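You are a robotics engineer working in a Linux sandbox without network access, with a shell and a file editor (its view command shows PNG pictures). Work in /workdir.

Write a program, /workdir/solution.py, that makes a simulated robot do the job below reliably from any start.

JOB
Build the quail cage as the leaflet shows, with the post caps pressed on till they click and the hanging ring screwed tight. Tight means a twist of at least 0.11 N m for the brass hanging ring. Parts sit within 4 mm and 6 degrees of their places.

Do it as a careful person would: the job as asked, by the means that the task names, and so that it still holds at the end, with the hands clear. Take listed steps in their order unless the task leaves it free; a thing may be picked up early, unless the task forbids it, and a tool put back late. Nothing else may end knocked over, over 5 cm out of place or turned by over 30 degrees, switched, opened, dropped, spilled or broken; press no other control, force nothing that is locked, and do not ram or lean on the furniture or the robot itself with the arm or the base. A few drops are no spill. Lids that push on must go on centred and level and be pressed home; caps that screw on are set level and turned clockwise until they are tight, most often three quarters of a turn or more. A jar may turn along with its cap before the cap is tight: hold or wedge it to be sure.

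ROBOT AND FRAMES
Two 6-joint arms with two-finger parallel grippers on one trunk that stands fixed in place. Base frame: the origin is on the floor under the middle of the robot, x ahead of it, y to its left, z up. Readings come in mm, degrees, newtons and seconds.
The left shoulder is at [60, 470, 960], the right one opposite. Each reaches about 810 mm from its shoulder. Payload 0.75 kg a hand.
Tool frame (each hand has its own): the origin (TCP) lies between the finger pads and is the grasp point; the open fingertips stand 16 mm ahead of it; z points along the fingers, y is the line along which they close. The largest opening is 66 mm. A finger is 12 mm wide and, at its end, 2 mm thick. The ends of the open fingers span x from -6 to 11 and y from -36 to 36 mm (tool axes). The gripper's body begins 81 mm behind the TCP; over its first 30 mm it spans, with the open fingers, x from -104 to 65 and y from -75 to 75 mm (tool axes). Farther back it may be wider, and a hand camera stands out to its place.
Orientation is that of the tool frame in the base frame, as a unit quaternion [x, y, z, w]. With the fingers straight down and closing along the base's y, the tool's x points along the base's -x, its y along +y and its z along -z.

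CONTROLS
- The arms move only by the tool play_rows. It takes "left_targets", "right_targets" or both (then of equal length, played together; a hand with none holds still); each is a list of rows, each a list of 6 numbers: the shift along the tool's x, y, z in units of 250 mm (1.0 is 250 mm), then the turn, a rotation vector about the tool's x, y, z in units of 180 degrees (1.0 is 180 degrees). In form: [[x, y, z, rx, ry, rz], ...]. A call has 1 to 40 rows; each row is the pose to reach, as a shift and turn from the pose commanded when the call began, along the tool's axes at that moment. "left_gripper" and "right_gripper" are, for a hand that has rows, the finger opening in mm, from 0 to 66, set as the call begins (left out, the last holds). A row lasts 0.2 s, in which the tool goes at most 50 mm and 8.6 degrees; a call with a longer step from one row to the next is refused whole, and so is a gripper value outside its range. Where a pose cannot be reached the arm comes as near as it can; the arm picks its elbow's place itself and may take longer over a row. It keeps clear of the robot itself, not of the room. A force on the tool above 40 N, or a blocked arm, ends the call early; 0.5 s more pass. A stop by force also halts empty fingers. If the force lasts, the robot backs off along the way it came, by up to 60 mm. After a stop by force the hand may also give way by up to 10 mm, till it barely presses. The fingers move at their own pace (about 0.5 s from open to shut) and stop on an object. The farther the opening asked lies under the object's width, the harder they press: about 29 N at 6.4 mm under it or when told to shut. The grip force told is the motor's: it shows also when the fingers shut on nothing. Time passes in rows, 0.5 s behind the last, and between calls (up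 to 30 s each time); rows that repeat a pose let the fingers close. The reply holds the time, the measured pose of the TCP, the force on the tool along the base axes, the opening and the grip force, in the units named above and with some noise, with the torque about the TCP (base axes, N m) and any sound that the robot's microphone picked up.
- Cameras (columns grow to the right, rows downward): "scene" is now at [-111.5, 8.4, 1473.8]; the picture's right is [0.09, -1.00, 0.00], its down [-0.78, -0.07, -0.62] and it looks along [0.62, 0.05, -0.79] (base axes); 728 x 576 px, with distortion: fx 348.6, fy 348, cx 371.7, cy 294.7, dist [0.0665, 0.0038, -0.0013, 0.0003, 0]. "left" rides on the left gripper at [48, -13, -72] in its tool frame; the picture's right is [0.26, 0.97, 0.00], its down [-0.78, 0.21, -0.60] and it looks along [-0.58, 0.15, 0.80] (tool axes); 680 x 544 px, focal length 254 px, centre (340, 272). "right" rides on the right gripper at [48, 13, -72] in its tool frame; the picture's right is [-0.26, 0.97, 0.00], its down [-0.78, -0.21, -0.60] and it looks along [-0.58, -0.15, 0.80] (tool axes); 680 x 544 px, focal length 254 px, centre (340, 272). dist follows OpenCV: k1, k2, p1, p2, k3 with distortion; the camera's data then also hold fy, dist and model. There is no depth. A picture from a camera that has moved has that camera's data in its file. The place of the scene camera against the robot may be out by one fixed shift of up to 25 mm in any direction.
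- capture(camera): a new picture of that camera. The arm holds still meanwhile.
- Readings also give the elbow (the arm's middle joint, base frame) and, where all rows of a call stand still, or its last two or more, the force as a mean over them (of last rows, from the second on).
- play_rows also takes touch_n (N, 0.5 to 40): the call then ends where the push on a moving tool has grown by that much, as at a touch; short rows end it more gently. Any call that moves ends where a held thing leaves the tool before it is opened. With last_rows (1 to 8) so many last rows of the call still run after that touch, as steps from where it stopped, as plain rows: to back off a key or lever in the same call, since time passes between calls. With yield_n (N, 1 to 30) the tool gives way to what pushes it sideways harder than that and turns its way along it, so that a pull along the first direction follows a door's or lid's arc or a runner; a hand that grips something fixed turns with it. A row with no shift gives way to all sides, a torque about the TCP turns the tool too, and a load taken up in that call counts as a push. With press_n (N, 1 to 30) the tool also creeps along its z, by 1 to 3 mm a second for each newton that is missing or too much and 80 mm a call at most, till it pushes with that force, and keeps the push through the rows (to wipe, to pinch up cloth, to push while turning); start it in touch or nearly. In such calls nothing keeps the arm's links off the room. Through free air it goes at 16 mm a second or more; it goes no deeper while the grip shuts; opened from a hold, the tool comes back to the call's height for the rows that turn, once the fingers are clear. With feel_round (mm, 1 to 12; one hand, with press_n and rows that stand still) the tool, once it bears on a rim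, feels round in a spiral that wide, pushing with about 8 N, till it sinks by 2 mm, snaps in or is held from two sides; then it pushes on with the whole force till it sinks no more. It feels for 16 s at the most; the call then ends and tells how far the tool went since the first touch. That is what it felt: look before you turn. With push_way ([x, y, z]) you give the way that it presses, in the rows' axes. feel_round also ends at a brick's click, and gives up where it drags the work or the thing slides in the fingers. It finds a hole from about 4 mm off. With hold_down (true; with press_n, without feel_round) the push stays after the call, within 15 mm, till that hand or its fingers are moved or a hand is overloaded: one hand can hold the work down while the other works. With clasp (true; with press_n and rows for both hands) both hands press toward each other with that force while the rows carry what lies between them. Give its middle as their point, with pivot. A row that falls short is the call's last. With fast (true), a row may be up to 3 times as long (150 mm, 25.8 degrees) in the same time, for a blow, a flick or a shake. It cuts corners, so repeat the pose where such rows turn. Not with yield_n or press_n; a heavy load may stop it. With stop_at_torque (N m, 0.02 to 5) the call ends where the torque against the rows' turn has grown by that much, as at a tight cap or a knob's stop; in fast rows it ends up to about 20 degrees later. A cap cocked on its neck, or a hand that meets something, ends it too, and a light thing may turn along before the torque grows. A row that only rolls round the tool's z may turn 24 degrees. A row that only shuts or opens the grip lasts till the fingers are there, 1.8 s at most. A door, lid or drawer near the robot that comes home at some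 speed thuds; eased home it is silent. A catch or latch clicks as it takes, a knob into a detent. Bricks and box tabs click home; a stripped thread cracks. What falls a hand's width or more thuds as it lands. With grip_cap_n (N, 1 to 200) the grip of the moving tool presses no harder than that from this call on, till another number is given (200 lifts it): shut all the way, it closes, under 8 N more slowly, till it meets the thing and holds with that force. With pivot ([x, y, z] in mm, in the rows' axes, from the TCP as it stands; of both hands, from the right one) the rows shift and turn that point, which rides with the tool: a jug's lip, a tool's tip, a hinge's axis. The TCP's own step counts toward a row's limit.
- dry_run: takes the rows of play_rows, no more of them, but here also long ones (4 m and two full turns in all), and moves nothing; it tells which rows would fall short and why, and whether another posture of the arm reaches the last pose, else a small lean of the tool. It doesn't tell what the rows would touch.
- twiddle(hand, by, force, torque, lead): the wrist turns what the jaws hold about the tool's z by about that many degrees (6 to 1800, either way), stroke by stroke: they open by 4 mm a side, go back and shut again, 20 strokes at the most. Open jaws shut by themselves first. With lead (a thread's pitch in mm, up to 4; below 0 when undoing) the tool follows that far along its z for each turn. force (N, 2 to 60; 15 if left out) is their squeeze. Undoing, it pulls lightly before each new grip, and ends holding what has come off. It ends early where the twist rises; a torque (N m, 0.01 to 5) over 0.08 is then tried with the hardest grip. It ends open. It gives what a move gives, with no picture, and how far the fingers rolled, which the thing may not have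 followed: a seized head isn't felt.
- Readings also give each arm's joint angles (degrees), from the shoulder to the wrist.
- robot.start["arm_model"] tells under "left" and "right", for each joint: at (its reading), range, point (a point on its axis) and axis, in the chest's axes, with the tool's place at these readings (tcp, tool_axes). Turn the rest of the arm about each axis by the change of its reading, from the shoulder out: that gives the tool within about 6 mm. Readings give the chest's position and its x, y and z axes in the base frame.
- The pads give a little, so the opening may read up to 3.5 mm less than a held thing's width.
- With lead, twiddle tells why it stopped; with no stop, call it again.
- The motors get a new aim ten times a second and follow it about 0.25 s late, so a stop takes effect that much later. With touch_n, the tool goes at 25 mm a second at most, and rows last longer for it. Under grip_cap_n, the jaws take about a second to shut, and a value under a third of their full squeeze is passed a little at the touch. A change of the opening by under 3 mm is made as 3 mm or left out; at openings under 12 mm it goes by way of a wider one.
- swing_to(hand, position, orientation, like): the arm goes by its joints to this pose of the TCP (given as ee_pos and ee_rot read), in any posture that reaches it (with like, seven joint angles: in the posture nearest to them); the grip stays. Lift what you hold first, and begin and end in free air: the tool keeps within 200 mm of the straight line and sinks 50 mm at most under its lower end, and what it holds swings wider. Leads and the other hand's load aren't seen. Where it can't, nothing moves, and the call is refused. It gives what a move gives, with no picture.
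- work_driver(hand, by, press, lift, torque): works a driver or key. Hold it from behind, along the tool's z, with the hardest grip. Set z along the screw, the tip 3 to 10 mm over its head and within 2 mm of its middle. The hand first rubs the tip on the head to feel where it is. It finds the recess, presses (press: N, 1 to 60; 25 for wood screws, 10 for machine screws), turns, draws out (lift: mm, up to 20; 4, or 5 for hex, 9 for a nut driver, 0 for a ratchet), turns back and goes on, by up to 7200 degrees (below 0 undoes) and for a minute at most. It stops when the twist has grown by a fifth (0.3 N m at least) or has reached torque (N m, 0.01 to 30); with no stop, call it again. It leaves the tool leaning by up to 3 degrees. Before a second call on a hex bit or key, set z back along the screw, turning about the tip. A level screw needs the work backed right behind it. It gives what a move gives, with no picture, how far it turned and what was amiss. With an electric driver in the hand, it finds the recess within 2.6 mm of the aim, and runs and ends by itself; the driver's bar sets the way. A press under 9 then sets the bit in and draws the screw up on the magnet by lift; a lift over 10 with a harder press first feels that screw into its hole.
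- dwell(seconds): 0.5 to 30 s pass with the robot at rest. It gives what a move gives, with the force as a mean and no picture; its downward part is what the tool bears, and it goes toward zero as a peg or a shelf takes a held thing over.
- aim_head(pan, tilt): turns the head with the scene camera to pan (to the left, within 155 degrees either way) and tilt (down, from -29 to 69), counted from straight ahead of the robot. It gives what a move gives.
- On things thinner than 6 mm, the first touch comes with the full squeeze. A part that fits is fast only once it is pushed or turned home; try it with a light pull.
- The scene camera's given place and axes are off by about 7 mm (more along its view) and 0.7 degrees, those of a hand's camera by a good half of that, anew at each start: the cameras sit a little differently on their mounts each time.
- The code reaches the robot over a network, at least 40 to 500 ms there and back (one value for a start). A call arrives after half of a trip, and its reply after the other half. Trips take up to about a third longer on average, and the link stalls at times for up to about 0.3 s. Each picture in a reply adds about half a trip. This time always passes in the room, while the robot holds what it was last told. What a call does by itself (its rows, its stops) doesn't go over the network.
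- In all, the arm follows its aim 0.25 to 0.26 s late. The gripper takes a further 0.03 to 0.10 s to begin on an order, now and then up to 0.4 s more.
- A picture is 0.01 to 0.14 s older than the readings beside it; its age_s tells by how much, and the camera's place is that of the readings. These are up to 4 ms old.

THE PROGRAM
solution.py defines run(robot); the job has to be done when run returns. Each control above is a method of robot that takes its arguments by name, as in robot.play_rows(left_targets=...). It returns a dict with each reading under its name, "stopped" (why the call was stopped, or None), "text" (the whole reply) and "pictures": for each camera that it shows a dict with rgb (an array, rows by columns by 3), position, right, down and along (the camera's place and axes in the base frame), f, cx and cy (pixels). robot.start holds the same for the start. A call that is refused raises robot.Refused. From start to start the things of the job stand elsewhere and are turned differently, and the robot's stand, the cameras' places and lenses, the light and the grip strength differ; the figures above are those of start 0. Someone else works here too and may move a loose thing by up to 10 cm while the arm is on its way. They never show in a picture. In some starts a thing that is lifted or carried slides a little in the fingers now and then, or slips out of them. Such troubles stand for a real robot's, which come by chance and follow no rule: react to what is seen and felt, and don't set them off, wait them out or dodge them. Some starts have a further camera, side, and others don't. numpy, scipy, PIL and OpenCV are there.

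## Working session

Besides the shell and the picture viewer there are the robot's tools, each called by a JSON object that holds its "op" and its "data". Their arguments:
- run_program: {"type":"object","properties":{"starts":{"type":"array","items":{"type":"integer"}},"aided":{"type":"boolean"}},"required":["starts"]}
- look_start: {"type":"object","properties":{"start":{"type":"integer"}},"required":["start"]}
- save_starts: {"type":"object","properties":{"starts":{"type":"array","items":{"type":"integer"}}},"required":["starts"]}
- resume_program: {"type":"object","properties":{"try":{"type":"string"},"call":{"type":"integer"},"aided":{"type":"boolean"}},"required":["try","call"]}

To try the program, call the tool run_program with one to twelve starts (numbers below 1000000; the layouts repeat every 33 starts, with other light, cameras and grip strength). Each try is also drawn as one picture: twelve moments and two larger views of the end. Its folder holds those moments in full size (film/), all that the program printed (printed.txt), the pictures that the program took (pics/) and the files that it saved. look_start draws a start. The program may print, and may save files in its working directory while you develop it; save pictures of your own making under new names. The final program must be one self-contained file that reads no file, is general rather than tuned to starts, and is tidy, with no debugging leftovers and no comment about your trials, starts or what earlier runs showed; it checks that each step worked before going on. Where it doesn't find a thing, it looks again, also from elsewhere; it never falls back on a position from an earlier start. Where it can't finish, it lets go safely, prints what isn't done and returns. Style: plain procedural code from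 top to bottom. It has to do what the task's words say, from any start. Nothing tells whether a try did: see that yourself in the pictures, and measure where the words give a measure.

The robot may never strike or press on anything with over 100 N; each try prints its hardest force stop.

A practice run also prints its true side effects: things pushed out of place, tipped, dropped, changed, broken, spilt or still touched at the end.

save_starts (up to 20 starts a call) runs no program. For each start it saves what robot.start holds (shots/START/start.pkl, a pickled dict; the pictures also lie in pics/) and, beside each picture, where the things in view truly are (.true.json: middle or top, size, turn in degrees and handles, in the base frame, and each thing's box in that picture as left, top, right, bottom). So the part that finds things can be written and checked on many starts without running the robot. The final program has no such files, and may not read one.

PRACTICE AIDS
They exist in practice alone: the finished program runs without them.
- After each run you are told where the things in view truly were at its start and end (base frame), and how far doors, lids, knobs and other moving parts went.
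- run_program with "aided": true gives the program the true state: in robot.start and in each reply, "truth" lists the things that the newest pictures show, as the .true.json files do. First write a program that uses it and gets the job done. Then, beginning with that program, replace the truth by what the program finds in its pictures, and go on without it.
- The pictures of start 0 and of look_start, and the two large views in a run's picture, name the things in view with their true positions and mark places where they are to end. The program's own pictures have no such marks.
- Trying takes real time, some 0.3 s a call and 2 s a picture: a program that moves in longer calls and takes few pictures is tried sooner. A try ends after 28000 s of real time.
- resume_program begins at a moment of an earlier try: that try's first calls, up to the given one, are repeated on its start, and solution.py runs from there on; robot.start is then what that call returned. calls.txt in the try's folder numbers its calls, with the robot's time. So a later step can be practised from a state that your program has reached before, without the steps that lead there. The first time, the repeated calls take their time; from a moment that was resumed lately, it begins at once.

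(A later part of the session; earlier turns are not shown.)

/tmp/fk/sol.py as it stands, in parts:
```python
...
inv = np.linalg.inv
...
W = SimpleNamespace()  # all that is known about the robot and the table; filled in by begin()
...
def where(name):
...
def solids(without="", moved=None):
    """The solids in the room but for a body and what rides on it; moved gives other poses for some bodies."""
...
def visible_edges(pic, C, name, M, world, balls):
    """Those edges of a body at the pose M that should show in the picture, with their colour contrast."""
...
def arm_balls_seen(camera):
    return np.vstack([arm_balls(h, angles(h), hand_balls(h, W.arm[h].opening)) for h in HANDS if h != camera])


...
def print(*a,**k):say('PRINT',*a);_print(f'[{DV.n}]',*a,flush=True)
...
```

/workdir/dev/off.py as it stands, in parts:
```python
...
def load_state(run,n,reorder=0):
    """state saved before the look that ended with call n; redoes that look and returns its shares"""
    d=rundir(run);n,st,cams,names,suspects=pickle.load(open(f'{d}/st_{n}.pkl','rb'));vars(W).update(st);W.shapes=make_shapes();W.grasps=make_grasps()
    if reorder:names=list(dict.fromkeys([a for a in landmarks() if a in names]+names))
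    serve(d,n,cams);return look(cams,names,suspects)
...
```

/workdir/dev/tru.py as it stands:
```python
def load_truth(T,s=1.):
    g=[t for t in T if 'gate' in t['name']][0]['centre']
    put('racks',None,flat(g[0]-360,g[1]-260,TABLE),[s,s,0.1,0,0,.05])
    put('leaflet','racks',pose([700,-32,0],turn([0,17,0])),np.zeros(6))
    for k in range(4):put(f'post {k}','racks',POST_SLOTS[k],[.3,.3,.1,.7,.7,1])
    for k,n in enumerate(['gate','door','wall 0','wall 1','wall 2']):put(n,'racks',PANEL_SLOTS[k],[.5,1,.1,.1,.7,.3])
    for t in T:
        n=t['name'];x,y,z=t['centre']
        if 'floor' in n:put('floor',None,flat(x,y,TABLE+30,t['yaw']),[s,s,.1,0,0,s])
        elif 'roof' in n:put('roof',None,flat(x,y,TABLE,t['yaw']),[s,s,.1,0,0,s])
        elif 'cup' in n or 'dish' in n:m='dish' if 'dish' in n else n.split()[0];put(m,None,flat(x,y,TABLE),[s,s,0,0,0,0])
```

View /workdir/v/a.png

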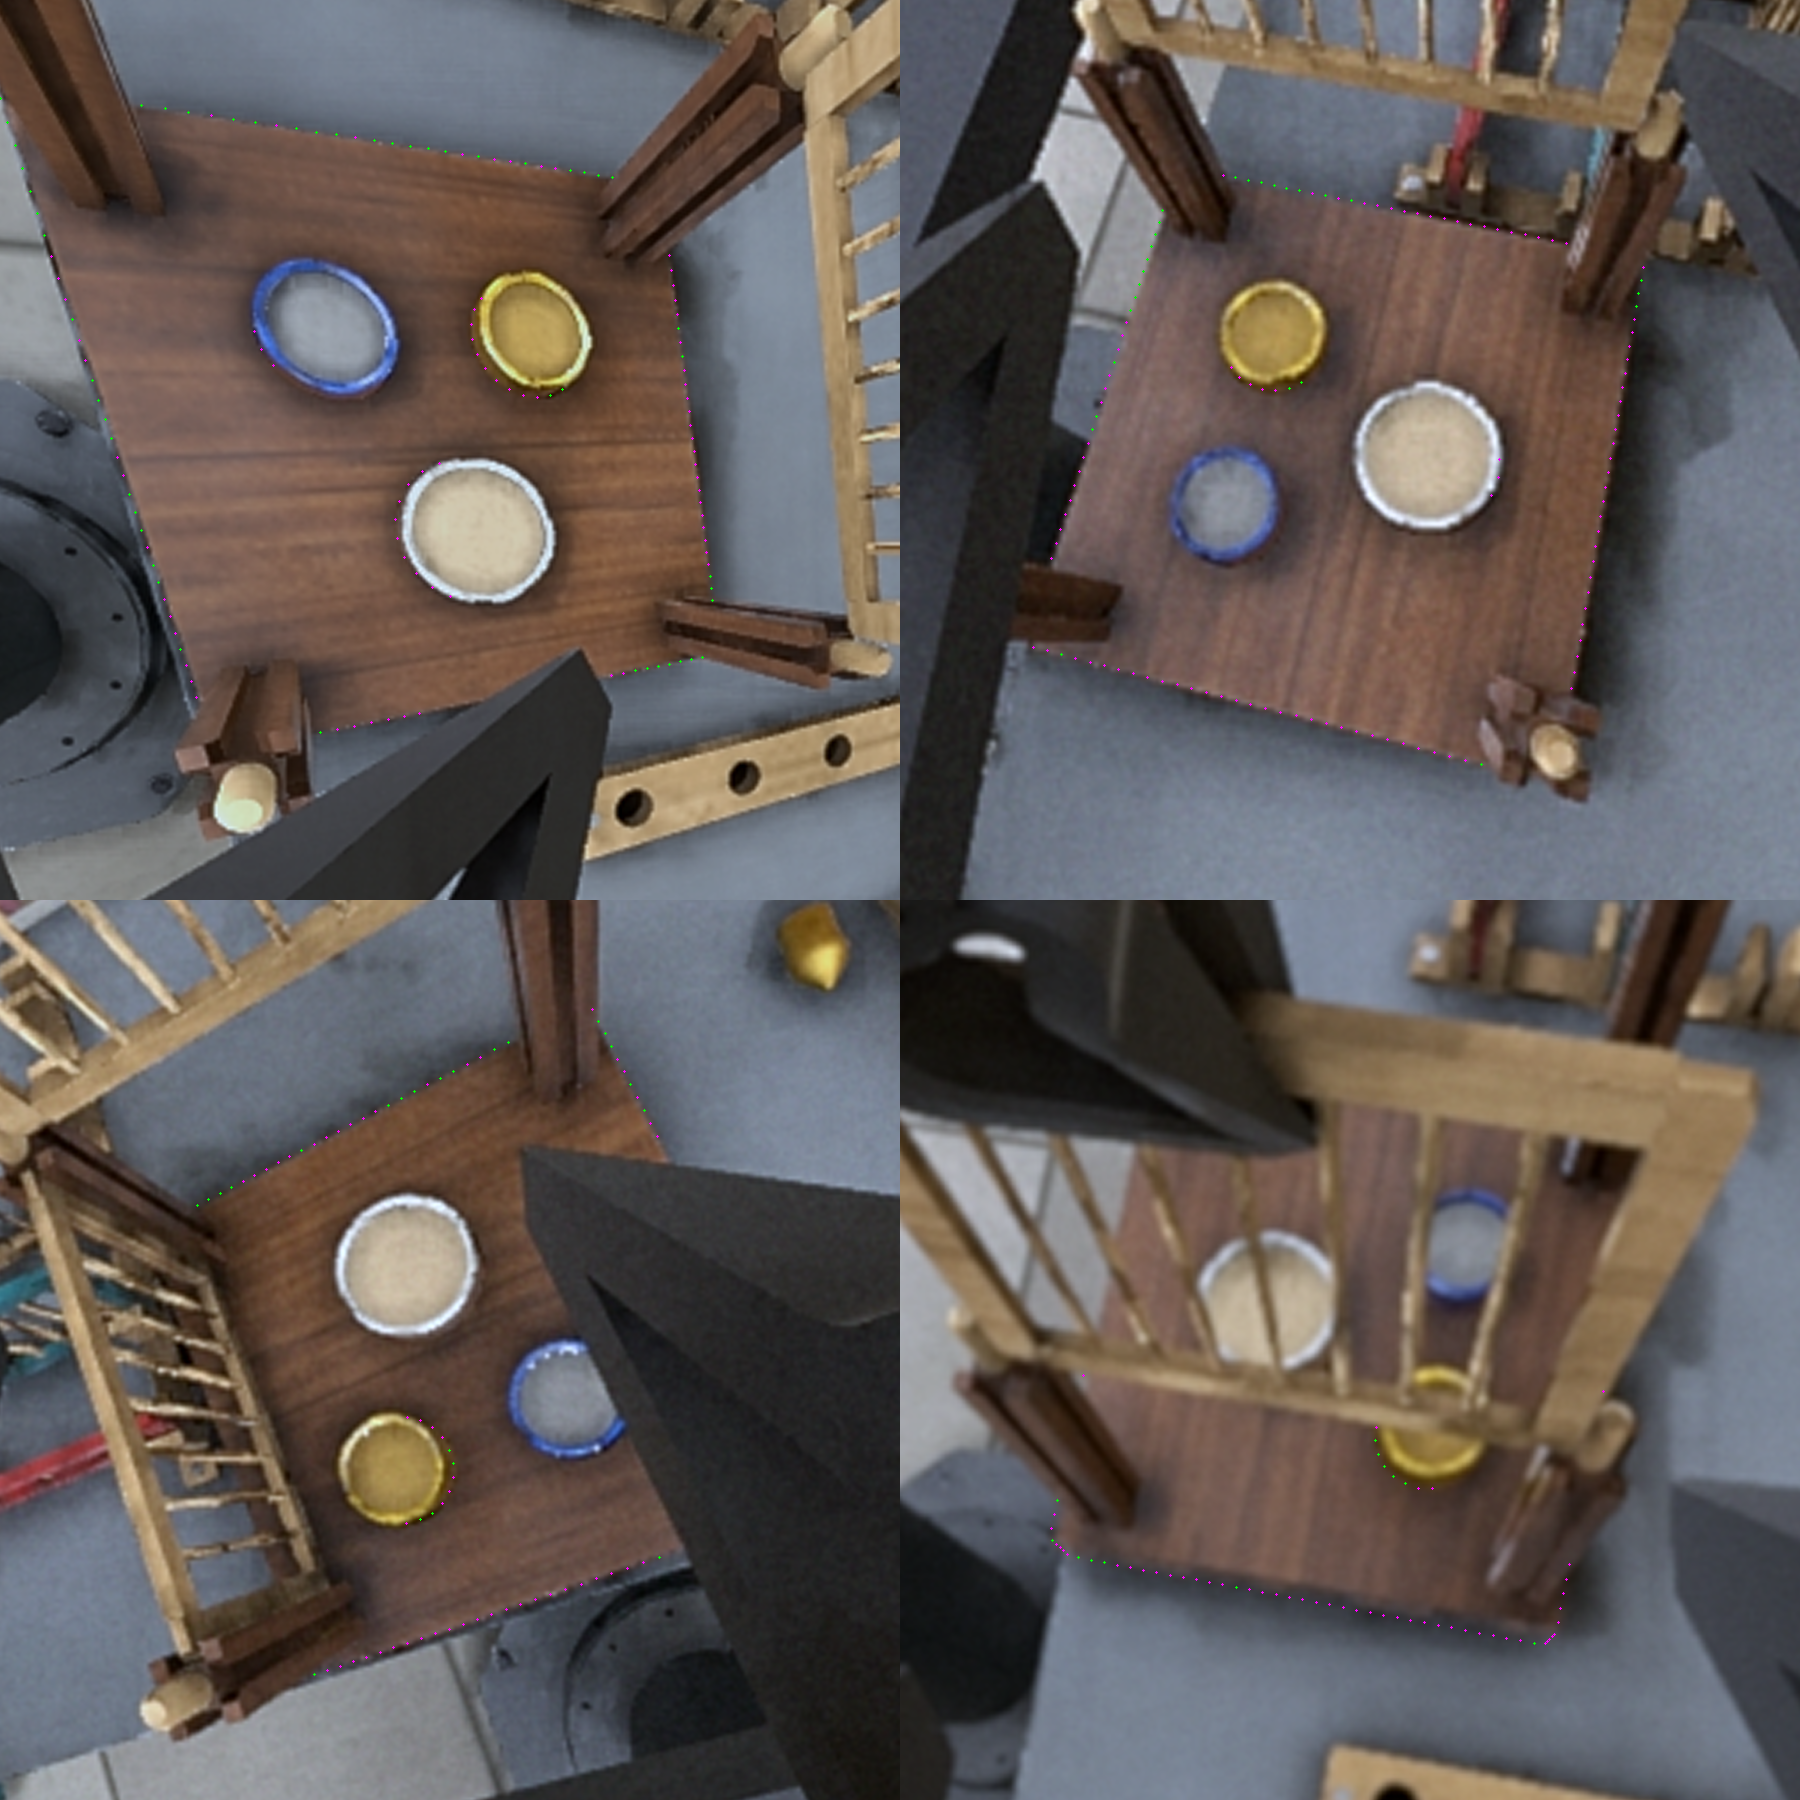

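```bash
cd /workdir; cat > /tmp/a.py <<'E'
exec(open('dev/off.py').read())
_fit,_search=fit,search
def rel(name):
    return where(name)[:3,3].round(1),where('floor')[:2,3].round(1),(W.x[W.arm['left'].play]).round(2),(W.x[W.arm['right'].play]).round(2)
def fit(pic,name,*a,**k):
    r=_fit(pic,name,*a,**k)
    if r is not None:
        v=visible_edges(pic,where(pic.eye),name,where(name),solids(),arm_balls_seen(pic.camera))
        print('  ',pic.camera[0],name,len(v.u),'%.2f'%r,*rel(sys.argv[2]),(inv(where('left'))@where(sys.argv[2]))[:3,3].round(1))
    return r
_shift=shift
def shift(*a):print('   shift',a[0]);_shift(*a)
for n in sys.argv[3:]:
    print(n);load_state(sys.argv[1],int(n))
E
python3 /tmp/a.py 023_start3 'wall 0' 429 432 | cut -c1-190 | awk '/shift/{c++} /^[0-9]/{c=0} c==0||/wall|shift/'
```

```text
429
   r racks 86 0.97 [335.6 -46.1 939.5] [335.3  39.5] [-0. -0.  0. -0. -0.  0.] [-0.01 -0.04 -0.04  0.1  -0.    0.07] [-58.9   0.  114.7]
   r floor 16 0.62 [335.6 -46.1 939.5] [335.4  39.7] [-0. -0.  0. -0. -0.  0.] [ 0.02 -0.03 -0.03  0.09 -0.02  0.06] [-58.9   0.  114.7]
   l racks 131 0.82 [337.9 -43.7 934.4] [335.5  39.5] [-0.25  0.34  0.3  -0.08 -0.08 -0.11] [ 0.02 -0.03 -0.03  0.09 -0.03  0.07] [-58.9   0.  114.7]
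   l post 0 42 0.19 [337.9 -43.7 934.4] [335.5  39.5] [-0.25  0.34  0.3  -0.08 -0.08 -0.11] [ 0.02 -0.03 -0.03  0.09 -0.03  0.07] [-58.9   0.  114.7]
   l post 2 20 0.79 [338.4 -43.6 934.6] [335.2  39.5] [-0.32  0.32  0.28 -0.03 -0.1  -0.18] [ 0.03 -0.03 -0.03  0.08 -0.02  0.06] [-58.9   0.  114.7]
   l wall 0 32 0.38 [338.4 -43.6 934.6] [335.2  39.5] [-0.32  0.32  0.28 -0.03 -0.1  -0.18] [ 0.03 -0.03 -0.03  0.08 -0.02  0.06] [-58.9   0.  114.7]
   shift wall 0
   l wall 0 28 0.71 [338.4 -44.7 933.5] [335.7  39.6] [-0.38  0.36  0.28 -0.16 -0.16  0.11] [ 0.02 -0.03 -0.03  0.09 -0.04  0.07] [-60.6   1.2 114.6]
432
   r dish 31 1.00 [338.7 -45.  934.1] [335.7  39.6] [-0.36  0.34  0.27 -0.15 -0.15  0.11] [-0.02  0.13  0.05  0.04 -0.24 -0.06] [-60.6   1.2 114.6]
   r blue 84 0.61 [338.7 -45.  934. ] [335.7  39.7] [-0.35  0.35  0.27 -0.16 -0.15  0.12] [ 0.07  0.16  0.02 -0.1  -0.31 -0.29] [-60.6   1.2 114.6]
   r post 2 73 0.74 [338.8 -45.  934.1] [335.8  39.6] [-0.37  0.35  0.26 -0.15 -0.15  0.1 ] [ 0.12  0.1   0.03 -0.17 -0.34 -0.27] [-60.6   1.2 114.6]
   r post 3 122 0.84 [338.8 -45.  934.1] [335.8  39.7] [-0.36  0.35  0.26 -0.15 -0.16  0.1 ] [ 0.07  0.03 -0.02 -0.18 -0.26 -0.21] [-60.6   1.2 114.6]
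   r floor 89 0.40 [338.8 -45.  934.1] [335.8  39.7] [-0.36  0.35  0.26 -0.15 -0.16  0.1 ] [ 0.07  0.03 -0.02 -0.18 -0.26 -0.21] [-60.6   1.2 114.6]
   r wall 0 62 0.66 [333.3 -44.9 939. ] [335.8  39.6] [-0.38  0.28  0.24 -0.14 -0.15  0.07] [ 0.06  0.08 -0.   -0.16 -0.27 -0.29] [-62.2   1.  107.9]
   l racks 129 0.76 [334.  -44.6 938.6] [337.   39.5] [-0.42  0.26  0.27 -0.05 -0.12  0.03] [ 0.04  0.08  0.02 -0.17 -0.37 -0.19] [-61.7   1.1 108.6]
   l post 0 44 0.64 [334.  -44.6 938.3] [337.3  39. ] [-0.42  0.23  0.27 -0.05 -0.11  0.03] [ 0.03  0.09  0.05 -0.18 -0.38 -0.14] [-61.9   1.2 109. ]
   l post 2 20 0.64 [333.9 -44.5 938.6] [337.1  39.4] [-0.43  0.23  0.26 -0.06 -0.11  0.04] [ 0.09  0.06  0.04 -0.2  -0.4  -0.11] [-62.    1.1 108.6]
   l wall 0 27 0.70 [334.  -44.6 938.8] [337.   39.4] [-0.43  0.23  0.27 -0.06 -0.11  0.04] [ 0.08  0.06  0.03 -0.19 -0.38 -0.17] [-61.7   1.2 108.6]
```

```bash
cd /workdir && wc -l src/*.py && cat src/h_job.py
```

```text
   152 src/a_arm.py
   155 src/b_parts.py
   416 src/c_see.py
   309 src/d_move.py
   228 src/e_look.py
   206 src/f_find.py
   446 src/g_handle.py
   528 src/h_job.py
   170 src/z_run.py
  2610 total
# ---------------------------------------------------------------- making room

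def new_job(name, seats, entry, base="floor", mates=(), keys=((0, 0, 0),), hover=None, drops=(0,),
            play=(0.5, 0.5, 1, 0.5, 0.5, 1), suits=bool, push=5, fasten=None):
    """A part and where it is to go. seats() gives the poses that will do; entry is the height over the seat at
    which it meets its mates, with its points keys; it is carried in at the height hover and may be let go at the
    heights drops; play is how much it may then lie off its seat on the body base. suits(grasp) sifts the grasps,
    push is how far the arm may be driven beyond a part that sticks, and fasten(hand, job, seat) fixes it once it
    has been lowered."""
    return SimpleNamespace(name=name, seats=seats, entry=entry, base=base, mates=list(mates), keys=np.array(keys, float),
                           hover=hover or entry + 18, drops=drops, play=play, suits=suits, push=push, fasten=fasten,
                           grasps=None)


def spun(M, yaws):
    return [M @ flat(0, 0, 0, yaw) for yaw in yaws]


def building_place():
    """Where both arms reach round the cage: between the racks, at the front edge of the table. The gate goes in
    with the left arm, so on the right half of the table the cage is turned with its front towards that arm."""
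    racks, yaw = where("racks"), yaw_of(where("floor"))
    y = np.clip(90.0, racks[1, 3] - 35, racks[1, 3] + 60)
    yaws = [yaw + wrap(square - yaw) for square in ((180, 270) if y < 70 else (0, 90, 180, 270))]
    return flat(racks[0, 3] + 338, y, TABLE + FLOOR, min(yaws, key=lambda square: abs(square - yaw)))


def floor_way():
    """Poses of the floor from where it lies to the building place. It is turned in the middle of the lane."""
    floor, racks = where("floor"), where("racks")
    stops, twist = [floor, W.site], abs(wrap(yaw_of(W.site) - yaw_of(floor)))
    if twist > 8:
        square = yaw_of(floor) - wrap(yaw_of(floor) - yaw_of(W.site), 90)
        ahead = [(480, square), (385, square)] if abs(wrap(square - yaw_of(W.site))) > 1 else [(450, square)]
        ahead = [(x, yaw) for x, yaw in ahead if floor[0, 3] > racks[0, 3] + x + 20]
        if not ahead or abs(wrap(square - yaw_of(W.site))) > 1:
            ahead.append((385, yaw_of(W.site)))
        stops[1:1] = [flat(racks[0, 3] + x, racks[1, 3] + 14, TABLE + FLOOR, yaw) for x, yaw in ahead]
    way = [floor]
    for a, b in zip(stops, stops[1:]):
        count = int(norm((b - a)[:3, 3]) / 22 + abs(wrap(yaw_of(b) - yaw_of(a))) / 7) + 1
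        way += [between(a, b, k / count) for k in range(1, count + 1)]
    return way


def off_the_floor(point, poses):
    """Least distance of a point from the floor at these poses."""
    return min(norm(np.maximum(np.abs(carry(inv(M), point)[:2]) - 105, 0)) for M in poses)


def free_spots(name, near, wanted):
    """Wanted places on the table with room for a hand, the nearest to the point near first."""
    world, chosen = solids(without=name), []
    spots = carry(where("racks"), [(x, y, 0) for x in range(280, 600, 20) for y in range(-560, 590, 20)])
    spots[:, 2] = TABLE
    needed = np.array([(x, y, 16, 15) for x, y, _ in 34 * spokes(10)]
                      + [(0, 0, 21, 20), (0, 0, 56, 55), (0, 0, 110, 70), (0, 0, 170, 85)])
    for place in sorted(filter(wanted, spots), key=lambda place: norm(place - near)):
        if all(norm(place - other) > 45 for other in chosen) and gaps(world, needed + [*place, 0]).min() > 0:
            chosen.append(place)
    return chosen


def distance_from(hand, point):
    return norm((point - SHOULDER[hand])[:2])


def own_side(hand, point, least=90):
    """Whether a point lies beside the cage on the side of this hand."""
    return SENSE[hand] * (W.site[1, 3] - point[1]) > 105 + least and distance_from(hand, point) < 620


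def by_the_head(grasp):
    return grasp.pose[2, 2] < -0.5


def handy(name, hand, poses, suits):
    """The first of these poses of a part at which the hand can take it up well, in a grasp that suits."""
    world, job, costs = solids(without=name), SimpleNamespace(name=name, suits=suits), []
    for M in poses[:180]:
        grasps = [grasp for _, _, side, grasp, _ in ways_to_take(job, M) if side == hand]
        costs.append(min((awkwardness(hand, M @ grasp.taken, 35, hand_balls(hand, grasp.wide), world)
                          for grasp in grasps[:8:2]), default=np.inf))
        if len(costs) >= 60 and np.isfinite(costs).sum() > 15:
            break
    return [M for M, cost in zip(poses, costs) if cost < min(costs) + 0.45]


def from_above(grasp):
    return grasp.pose[2, 2] < -0.99


def lay_job(name, hand, near, wanted, suits):
    """Puts a small part on a free spot, so that the hand can take it again in a grasp that suits."""
    rest = pose()
    if name not in WELLS and suits is not from_above:
        rests = spun(LYING[kind(name)], (0, 180) if name == "ring" else ROUND)
        rest = max(rests, key=lambda M: M[2, :2] @ where(name)[2, :2])
    seats = [flat(*place, yaw) @ rest for place in free_spots(name, near, wanted) for yaw in range(0, 360, 30)]
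    return new_job(name, cache(lambda: seats[:60] if name in WELLS else handy(name, hand, seats, suits)), 0.0, base=None,
                   hover=35, play=(2, 2, 0.2, 0.2, 0.2, 5))


def side_job(name, hand, suits=by_the_head):
    """Lays a small part on the hand's side, out of the way of the floor."""
    way, least = floor_way(), 240 if name in WELLS else 380
    return lay_job(name, hand, where(name)[:3, 3] * [0.5, 1, 1] + [150, 0, 0], suits=suits, wanted=lambda place: (
        own_side(hand, place, 45 if name in WELLS else 90) and least < distance_from(hand, place) < 570
        and off_the_floor(place, way) > 50))


def middle_job(name, hand):
    """Lays a small part where the hand can take it over from the other one."""
    return lay_job(name, hand, np.array([300, 0, TABLE]), lambda place: distance_from(hand, place) < 650, bool)


def rescue_job(name):
    """Brings a cap or the ring out of a far or narrow place."""
    hand = nearer_hand(name)
    job = lay_job(name, hand, where(name)[:3, 3], lambda place: distance_from(hand, place) < 540, bool)
    job.grasps = lambda: pinches(name, hand)
    return job


def down_job(hand):
    """Puts the held part on a free spot, upright if it nearly is, else as it hangs."""
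    name, world = W.arm[hand].held, solids(without=hand)
    R = np.eye(3) if where(name)[2, 2] > 0.8 else where(name)[:3, :3]
    hull = W.shapes[kind(name)].hull
    rest = pose(-(hull @ R.T).min(0) * UP, R)
    spots = free_spots(name, where(name)[:3, 3], lambda place: 260 < distance_from(hand, place) < 560)[:10]
    seats = [flat(*place, yaw) @ rest for place in spots for yaw in range(0, 360, 30)]
    seats = [M for M in seats if gaps(world, np.c_[carry(lifted(M, 14), hull[::9]), np.full(len(hull[::9]), 12)]).min() > 0]
    return new_job(name, lambda: seats, 0.0, base=None, hover=35, drops=(0,) if name in PANELS else (0, 4, 8, 14),
                   play=(2, 2, 0.2, 0.2, 0.2, 5))


def nearer_hand(name):
    return min(HANDS, key=lambda hand: distance_from(hand, where(name)[:3, 3]))


def in_the_way(name):
    point = middle_ball(name, where(name))[0, :3]
    return (off_the_floor(point, floor_way()[1:]) < min(off_the_floor(point, [where("floor")]) - 3, breadth(name) / 2 + 14)
            or off_the_floor(point, [W.site]) < (50 if name in WELLS else 75))


def clear_away(name, hand=None):
    """Takes a small part out of the floor's way, or to the side of a given hand. One that no hand can get at
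    is left for later."""
    hunt([name], W.hints)
    if holder(name) or in_the_way(name) or hand and not own_side(hand, where(name)[:3, 3], 50):
        hands = [hand] if hand else sorted(HANDS, key=lambda side: side != nearer_hand(name))

        def stages():
            jobs = [side_job(name, side) for side in hands]
            seats = [seat for job in jobs for seat in job.seats()]
            jobs[0].seats = lambda: seats
            rescue = [rescue_job(name)] if name not in WELLS and in_the_way(name) else []
            return [jobs[0], middle_job(name, hands[0])] + rescue

        if holder(name) or any(map(plan, stages())):
            deliver(name, stages)


def pinch_floor(way):
    """The hand and grasp on the wood between two wells that take the floor farthest along its way."""
    world, options, wells = solids(without="floor"), [], np.array(list(WELLS.values()))
    for a, b in zip(wells, np.roll(wells, 1, axis=0)):
        across, width = unit((b - a) * [1, 1, 0]), norm((b - a)[:2]) - a[2] - b[2]
        point, yaw = a * [1, 1, 0] + across * (a[2] + width / 2) - 9 * UP, np.degrees(np.arctan2(*across[1::-1]))
        for grasp in grasps_at([point], (yaw - 90, yaw + 90), range(0, 50, 8), 0, width, 16):
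            for hand in HANDS:
                costs, on_tool = [], hand_balls(hand, grasp.wide)
                for M in way:
                    cost = awkwardness(hand, M @ grasp.pose, 10, on_tool, world)
                    if cost == np.inf:
                        break
                    costs.append(cost)
                if len(costs) > 1:
                    options.append((grasp.cost + max(costs) - 4 * len(costs) / len(way), hand, grasp))
    if not options:
        raise Trouble("no grasp moves the floor")
    return min(options, key=lambda option: option[0])[1:]


def floor_is_placed():
    return norm((where("floor") - W.site)[:2, 3]) < 7 and abs(wrap(yaw_of(where("floor")) - yaw_of(W.site))) < 4


def pull_floor(hand, grasp):
    """Draws the pinched floor along its way in short legs, as long as the pinch and the reach allow."""
    world, on_tool = solids(without="floor"), hand_balls(hand, grasp.wide)
    for _ in range(12):
        hold = inv(where("floor")) @ where(hand)
        slip = yaw_of(hold @ inv(grasp.pose))
        if floor_is_placed() or abs(slip) > 12:
            return
        hold = pose([*hold[:2, 3], grasp.pose[2, 3] - 1.5], turn([0, 0, slip]) @ grasp.pose[:3, :3])
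        tools = [M @ hold for M in floor_way()[1:4]]
        costs = [awkwardness(hand, tool, 10, on_tool, world) for tool in tools] + [np.inf]
        tools = tools[:costs.index(np.inf)]
        if not tools:
            return
        drive(hand, [backward(hand, tool) for tool in tools], 0.25, free=False)
        moved = where(hand) @ inv(hold)
        put("floor", None, flat(*moved[:2, 3], TABLE + FLOOR, yaw_of(moved)), [2, 2, 0.2, 0, 0, 3])
        if not spot("floor", [hand], NUDGE * [1, 1, 0, 0, 0, 1.5]):
            return


def draw_floor():
    """Pinches the wood between two wells and draws the floor to the building place."""
    for _ in range(12):
        hunt(["floor"], W.hints)
        if floor_is_placed():
            return
        hand, grasp = pinch_floor(floor_way())
        make_way(hand, [M @ grasp.pose for M in floor_way()])
        travel(hand, reach(hand, where("floor") @ grasp.pose @ pose([0, 0, -BACK])), grasp.wide)
        if spot("floor", [hand], NUDGE):
            settle(hand, where("floor") @ grasp.pose @ pose([0, 0, -16]), TIPS, 1.5, 3)
            slide(hand, where("floor") @ grasp.pose, 0.2)
            set_fingers(hand, 0)
            if abs(W.arm[hand].opening - grasp.width) < 7:
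                pull_floor(hand, grasp)
            set_fingers(hand, grasp.ajar)
            slide(hand, where(hand) @ pose([0, 0, -BACK]))
        if not spot("floor", [hand], 2 * NUDGE):
            lose("floor")
    raise Trouble("the floor does not come to the building place")


# ---------------------------------------------------------------- the steps of the leaflet

CATCH = 3.5  # a cap that is not yet pressed rests this high over the roof
STROKE_END = 160.0
THREAD = 800.0  # degrees that the ring turns at the least before it is down
TIGHT = 0.17  # N m, with a margin over the twist that the ring needs


def cup_job(name):
    x, y, _ = WELLS[name]
    return new_job(name, lambda: spun(where("floor") @ pose([x, y, -WELL_DEPTH]), ROUND), WELL_DEPTH,
                   mates=["floor"], hover=WELL_DEPTH + 36, drops=(0, 3, 6, 9))


def post_job(name, corner):
    return new_job(name, lambda: spun(where("floor") @ pose(CORNER * QUARTERS[corner]), range(0, 360, 90)), TENON,
                   mates=["floor"], keys=[(0, 0, -TENON)], hover=TENON + 32, play=(0.3, 0.3, 1, 1, 1, 1.5), push=14)


def panel_job(name, corners, rest=0.0):
    """A panel is aimed between the posts' tops and, once in their grooves, between their feet."""
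    posts = [W.post_at[corner] for corner in corners]

    def seats():
        above = where(name)[2, 3] > where("floor")[2, 3] + POST_TOP - 3
        a, b = (carry(where(post), [0, 0, POST_TOP * above]) for post in posts)
        yaw = np.degrees(np.arctan2(*(b - a)[1::-1]))
        return spun(flat(*(a + b)[:2] / 2, where("floor")[2, 3] + rest, yaw), (0, 180))

    return new_job(name, seats, POST_TOP - rest, mates=posts, keys=[(-78, 0, 0), (78, 0, 0)],
                   hover=PEG_TOP - rest + 15, drops=range(0, 70, 8), play=(0.7, 0.7, 2, 0.7, 0.3, 0.5), push=8)


def roof_job():
    posts = [W.post_at[corner] for corner in range(4)]

    def seats():
        floor = where("floor")
        pegs = carry(inv(floor), [carry(where(post), [0, 0, PEG_TOP]) for post in posts])
        twist = np.degrees(np.mean([cross(corner, peg)[2] for corner, peg in zip(QUARTERS, pegs)]) / (2 * CORNER))
        return spun(floor @ flat(*pegs.mean(0)[:2], POST_TOP, twist), range(0, 360, 90))

    return new_job("roof", seats, PEG_TOP - POST_TOP, mates=posts, keys=CORNER * np.array(QUARTERS),
                   hover=PEG_TOP - POST_TOP + 33, play=(0.7, 0.7, 1, 0.3, 0.3, 0.4))


def place(job):
    deliver(job.name, lambda: [job])
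    W.placed.append(job.name)


def place_cup(name):
    deliver(name, lambda: [cup_job(name), middle_job(name, nearer_hand(name))])
    W.placed.append(name)


def corner_point(corner):
    return carry(where("floor"), CORNER * QUARTERS[corner])


def place_post():
    """Puts the nearest post into the free socket that is hardest to reach."""
    name = next(post for post in POSTS if post not in W.placed)
    free = [corner for corner in range(4) if corner not in W.post_at]
    corner = max(free, key=lambda k: distance_from("right", corner_point(k)))
    place(post_job(name, corner))
    W.post_at[corner] = name


SIDES = {"left": (1, 2), "back": (0, 1), "right": (3, 0), "front": (2, 3)}


def place_wall(side):
    """Slides a wall in. The wall that is farthest off in its rack is kept for the side that suits it best."""
    walls = [name for name in PANELS[2:] if name not in W.placed]
    if len(walls) > 1 and not any(map(holder, walls)):
        sides = list(SIDES)[list(SIDES).index(side):3]
        plans = [plan(panel_job(walls[-1], SIDES[other])) for other in sides]
        if np.argmin([choice.cost if choice else np.inf for choice in plans]) == 0:
            walls.reverse()
    place(panel_job(max(walls, key=lambda wall: holder(wall) is not None), SIDES[side]))


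def hand_over(name, point, grasps):
    """Takes the best hand to above a part of the cage that stands upright at this point. Returns hand and grasp."""
    world, options = solids(without=name), []
    for grasp in grasps:
        tool = pose(point) @ grasp.pose
        for hand in HANDS:
            q = reach(hand, lifted(tool, 25))
            if q is not None:
                options.append((3 * grasp.cost + strain(q) + np.abs(q - angles(hand)).sum() / 600, hand, grasp, tool))
    for _, hand, grasp, tool in sorted(options, key=lambda option: option[0])[:80]:
        if awkwardness(hand, tool, 25, hand_balls(hand, grasp.wide), world) < 2:
            make_way(hand, [tool, lifted(tool, 25)])
            travel(hand, reach(hand, lifted(tool, 25)), grasp.wide)
            return hand, grasp
    raise Trouble(f"no hand gets over the {name}")


def peg_point(corner):
    return carry(where(W.post_at[corner]), PEG_TOP * UP)


def lean_at(corner):
    """How far a post's peg stands beside its socket."""
    return (peg_point(corner) - corner_point(corner)) * [1, 1, 0]


def straighten(corner):
    """Sets a post upright by closing the fingers on its peg where that should be."""
    post, way = W.post_at[corner], unit(lean_at(corner))
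    grasps = [grasp for grasp in W.grasps["peg"] if abs(grasp.pose[:3, 1] @ way) > 0.9]
    hand, grasp = hand_over(post, corner_point(corner), grasps)
    spot(post, [OTHER[hand], hand], NUDGE / 4)
    tool = pose(corner_point(corner)) @ grasp.pose
    slide(hand, tool, 0.2)
    settle(hand, tool, TIPS, 0.8, 3)
    set_fingers(hand, 0)
    set_fingers(hand, grasp.wide)
    slide(hand, lifted(tool, 30), free=False)
    shift(post, flat(*CORNER * QUARTERS[corner], yaw_of(inv(where("floor")) @ where(post))), [0.2, 0.2, 0.1, 1, 1, 1])


def pegs_fit():
    """Looks at the four pegs from above and tells whether they stand as the roof's holes do."""
    shaken(2)
    unseen = POSTS
    for count, hand in enumerate(sorted(HANDS, key=lambda side: distance_from(side, W.site[:3, 3])) * 2):
        pegs = {post: carry(where(post), PEG_TOP * UP) for post in POSTS}
        subjects = {post: subject_at([peg], pose(peg), [3, 3, 1, 1, 1, 1]) for post, peg in pegs.items()}
        watch(hand, subjects, [other_balls(hand)], {}, count > 1)
        shares = look([hand], landmarks(), ["floor"])
        unseen = [post for post in unseen if not found(shares[post], 0.5)]
        if count and not unseen:
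            break
    holes = carry(roof_job().seats()[0], CORNER * np.array(QUARTERS))
    return all(norm((peg_point(corner) - holes[corner])[:2]) < 2 for corner in range(4))


def place_roof():
    """Sets upright the posts that the panels have pushed aside, and lays the roof on."""
    for _ in range(3 if known("roof") and W.bodies["roof"].parent is None else 0):
        if pegs_fit():
            break
        leans = [norm(lean_at(corner)) for corner in range(4)]
        for corner in np.argsort(leans)[::-1]:
            if leans[corner] > 0.6 * max(leans):
                straighten(corner)
    place(roof_job())


def cap_job(name, corner):
    """Sets a cap on its peg, as far as it goes without force."""
    post, rest = W.post_at[corner], POST_TOP + ROOF_PLATE + CATCH
    return new_job(name, lambda: spun(pose(carry(where(post), [0, 0, rest])), ROUND), PEG_TOP - rest, base=post,
                   mates=[post], hover=PEG_TOP - rest + 21, play=(0.5, 0.5, 1.5, 1, 1, 1), suits=by_the_head)


def press_cap(job):
    """Presses on a cap, harder and harder, until it clicks. From above it mirrors the wood, so the hand aims by the
    cage."""
    name = job.name
    hand, grasp = hand_over(name, where(name)[:3, 3], W.grasps["presser"])
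    spot("roof", [OTHER[hand], hand], NUDGE / 4)
    tool = pose(where(name)[:3, 3]) @ grasp.pose
    settle(hand, lifted(tool, 8), TIPS, 0.8, 4)
    slide(hand, tool, 0.2, free=False)
    tips = []
    for force in range(6, 61, 6):
        if W.clicks > 0 or not press(hand, tool, force) or W.reply[hand + "_force"][2] > 36:
            break
        tips.append(carry(where(hand), TIPS[0]))
        if norm((tips[-1] - tips[0]) / [3, 3, 7]) > 1.1:  # sliding off
            break
    press(hand, tool, 0)
    slide(hand, lifted(tool, 25), 0.2, grasp.ajar, free=False)
    anchor(hand)
    shaken(1)
    if W.clicks < 1 and not inspect(hand, job, [0.3, 0.3, 2, 0.5, 0.5, 0]):
        lose(name)


def cap_costs(corner):
    """For each hand, how awkward it is to put a cap on at this corner."""
    job, world = cap_job(CAPS[0], corner), solids()
    grasps = grasps_at([(0, 0, 12)], [0], [48], 48, 20.5, 11)
    return {hand: min(9, *(drop_for(hand, grasp, job, seat, world)[0] for grasp in grasps for seat in job.seats()))
            for hand in HANDS}


def place_cap():
    """Puts the handiest cap on the bare peg that most needs one of the hands."""
    costs = {corner: cap_costs(corner) for corner in range(4) if corner not in W.capped}
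    corner = max(costs, key=lambda k: abs(costs[k]["left"] - costs[k]["right"]))
    caps = [cap for cap in CAPS if cap not in W.placed]
    hunt(caps, W.hints)

    def trouble(cap):
        if holder(cap) or W.bodies[cap].parent == W.post_at[corner]:
            return -1
        choice = plan(cap_job(cap, corner))
        return choice.cost if choice else 10 + min(
            costs[corner][hand] + distance_from(hand, where(cap)[:3, 3]) / 100 for hand in HANDS)

    name = min(caps, key=trouble)
    hand = min(HANDS, key=lambda side: costs[corner][side] + distance_from(side, where(name)[:3, 3]) / 100)
    for _ in range(4):
        if W.clicks < 1:
            deliver(name, lambda: [cap_job(name, corner), side_job(name, hand), middle_job(name, hand),
                                   rescue_job(name)])
        if W.clicks < 1:
            press_cap(cap_job(name, corner))
    if W.clicks < 1:
        print(f"Not done: the {name} was pressed on, but no click was heard")
    W.placed.append(name)
    W.capped.append(corner)
    W.clicks = 0


def roll_to(hand, angle, step, **options):
    """Rolls the tool about its own axis alone; angle is the wrist's, counted clockwise from above."""
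    aim = W.arm[hand].aim
    last = np.r_[aim[:5], SENSE[hand] * angle]
    count = int(abs(last[5] - aim[5]) / step) + 1
    return play(hand, [aim + (last - aim) * k / count for k in range(1, count + 1)] + [last], at_once=40, **options)


def wrist_angle(hand):
    return SENSE[hand] * W.arm[hand].q[5]


def stroke(hand, seat, sense):
    """Grips the ring on its stud anew, well clear of the knob, and turns it by up to half a turn, clockwise for the
    sense 1. Returns the angle, and whether the ring resisted."""
    arm = W.arm[hand]
    set_fingers(hand, 52)
    if sense * wrist_angle(hand) > STROKE_END - 140:
        roll_to(hand, wrist_angle(hand) - sense * 180, 8)
    tool = seat @ flat(0, 0, 4, yaw_of(inv(seat) @ where(hand) @ inv(arm.grasp.pose))) @ arm.grasp.pose
    slide(hand, tool, free=False)
    settle(hand, tool, TIPS, 0.7, 3)
    set_fingers(hand, 0)
    if not 19 < arm.opening < 24.5:
        raise Trouble("the fingers missed the ring on its stud")
    press(hand, tool, 4)
    start = sense * wrist_angle(hand)
    free = roll_to(hand, sense * min(start + 185, STROKE_END), 5, stop_at_torque=TIGHT if sense > 0 else 3 * TIGHT)
    if not free and "torque" not in W.reply["stopped"]:
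        raise Trouble("the hand is overloaded at the ring")
    return sense * wrist_angle(hand) - start, not free


def screw_on(hand, job, seat):
    """Turns a ring that has found its stud clockwise until it resists, also at once in a fresh grip. If that comes
    too early for the thread, the ring is turned back and started anew."""
    if height_over("ring", seat) > job.entry - 3:
        return False
    make_way(hand, spun(where(hand), range(0, 360, 45)))
    turned, stalls, restarted = 0.0, 0, False
    for _ in range(30):
        angle, resisted = stroke(hand, seat, 1)
        turned, stalls = turned + angle, resisted * (1 + stalls * (angle < 25))
        if stalls >= 2 and turned > THREAD or stalls == 4 and restarted:
            W.fastened.append("ring")
            return True
        if stalls == 4:
            for _ in range(int(turned / 180) + 2):
                stroke(hand, seat, -1)
            turned, stalls, restarted = 0.0, 0, True
    raise Trouble("the ring does not get tight")


def ring_job(hand):
    """Where the arm cannot stand straight over the stud, the ring is set on leaning as little as it can."""
    def stud(lean):
        top = carry(where("roof"), KNOB_TOP * UP)
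        return pose(top, turn(lean * unit(cross(UP, SHOULDER[hand] - top))))

    entry = STUD_TOP - KNOB_TOP
    upside_down = pose([0, 0, 19], pointing(0, 0))
    lean = next((lean for lean in np.arange(0, 6, 0.5)
                 if reach(hand, lifted(stud(lean), entry + 15) @ upside_down) is not None), 6)
    return new_job("ring", lambda: spun(stud(lean), ROUND), entry, base="roof", mates=["roof"], hover=entry + 12,
                   play=(0.5, 0.5, 2, 1, 1, 5), push=4, fasten=screw_on, suits=from_above)


def place_ring():
    """Stands the ring on the table, takes it from above and screws it on."""
    hand = nearer_hand("roof")
    deliver("ring", lambda: [ring_job(hand), side_job("ring", hand, from_above), side_job("ring", hand),
                             middle_job("ring", hand), rescue_job("ring")])
    W.placed.append("ring")
```

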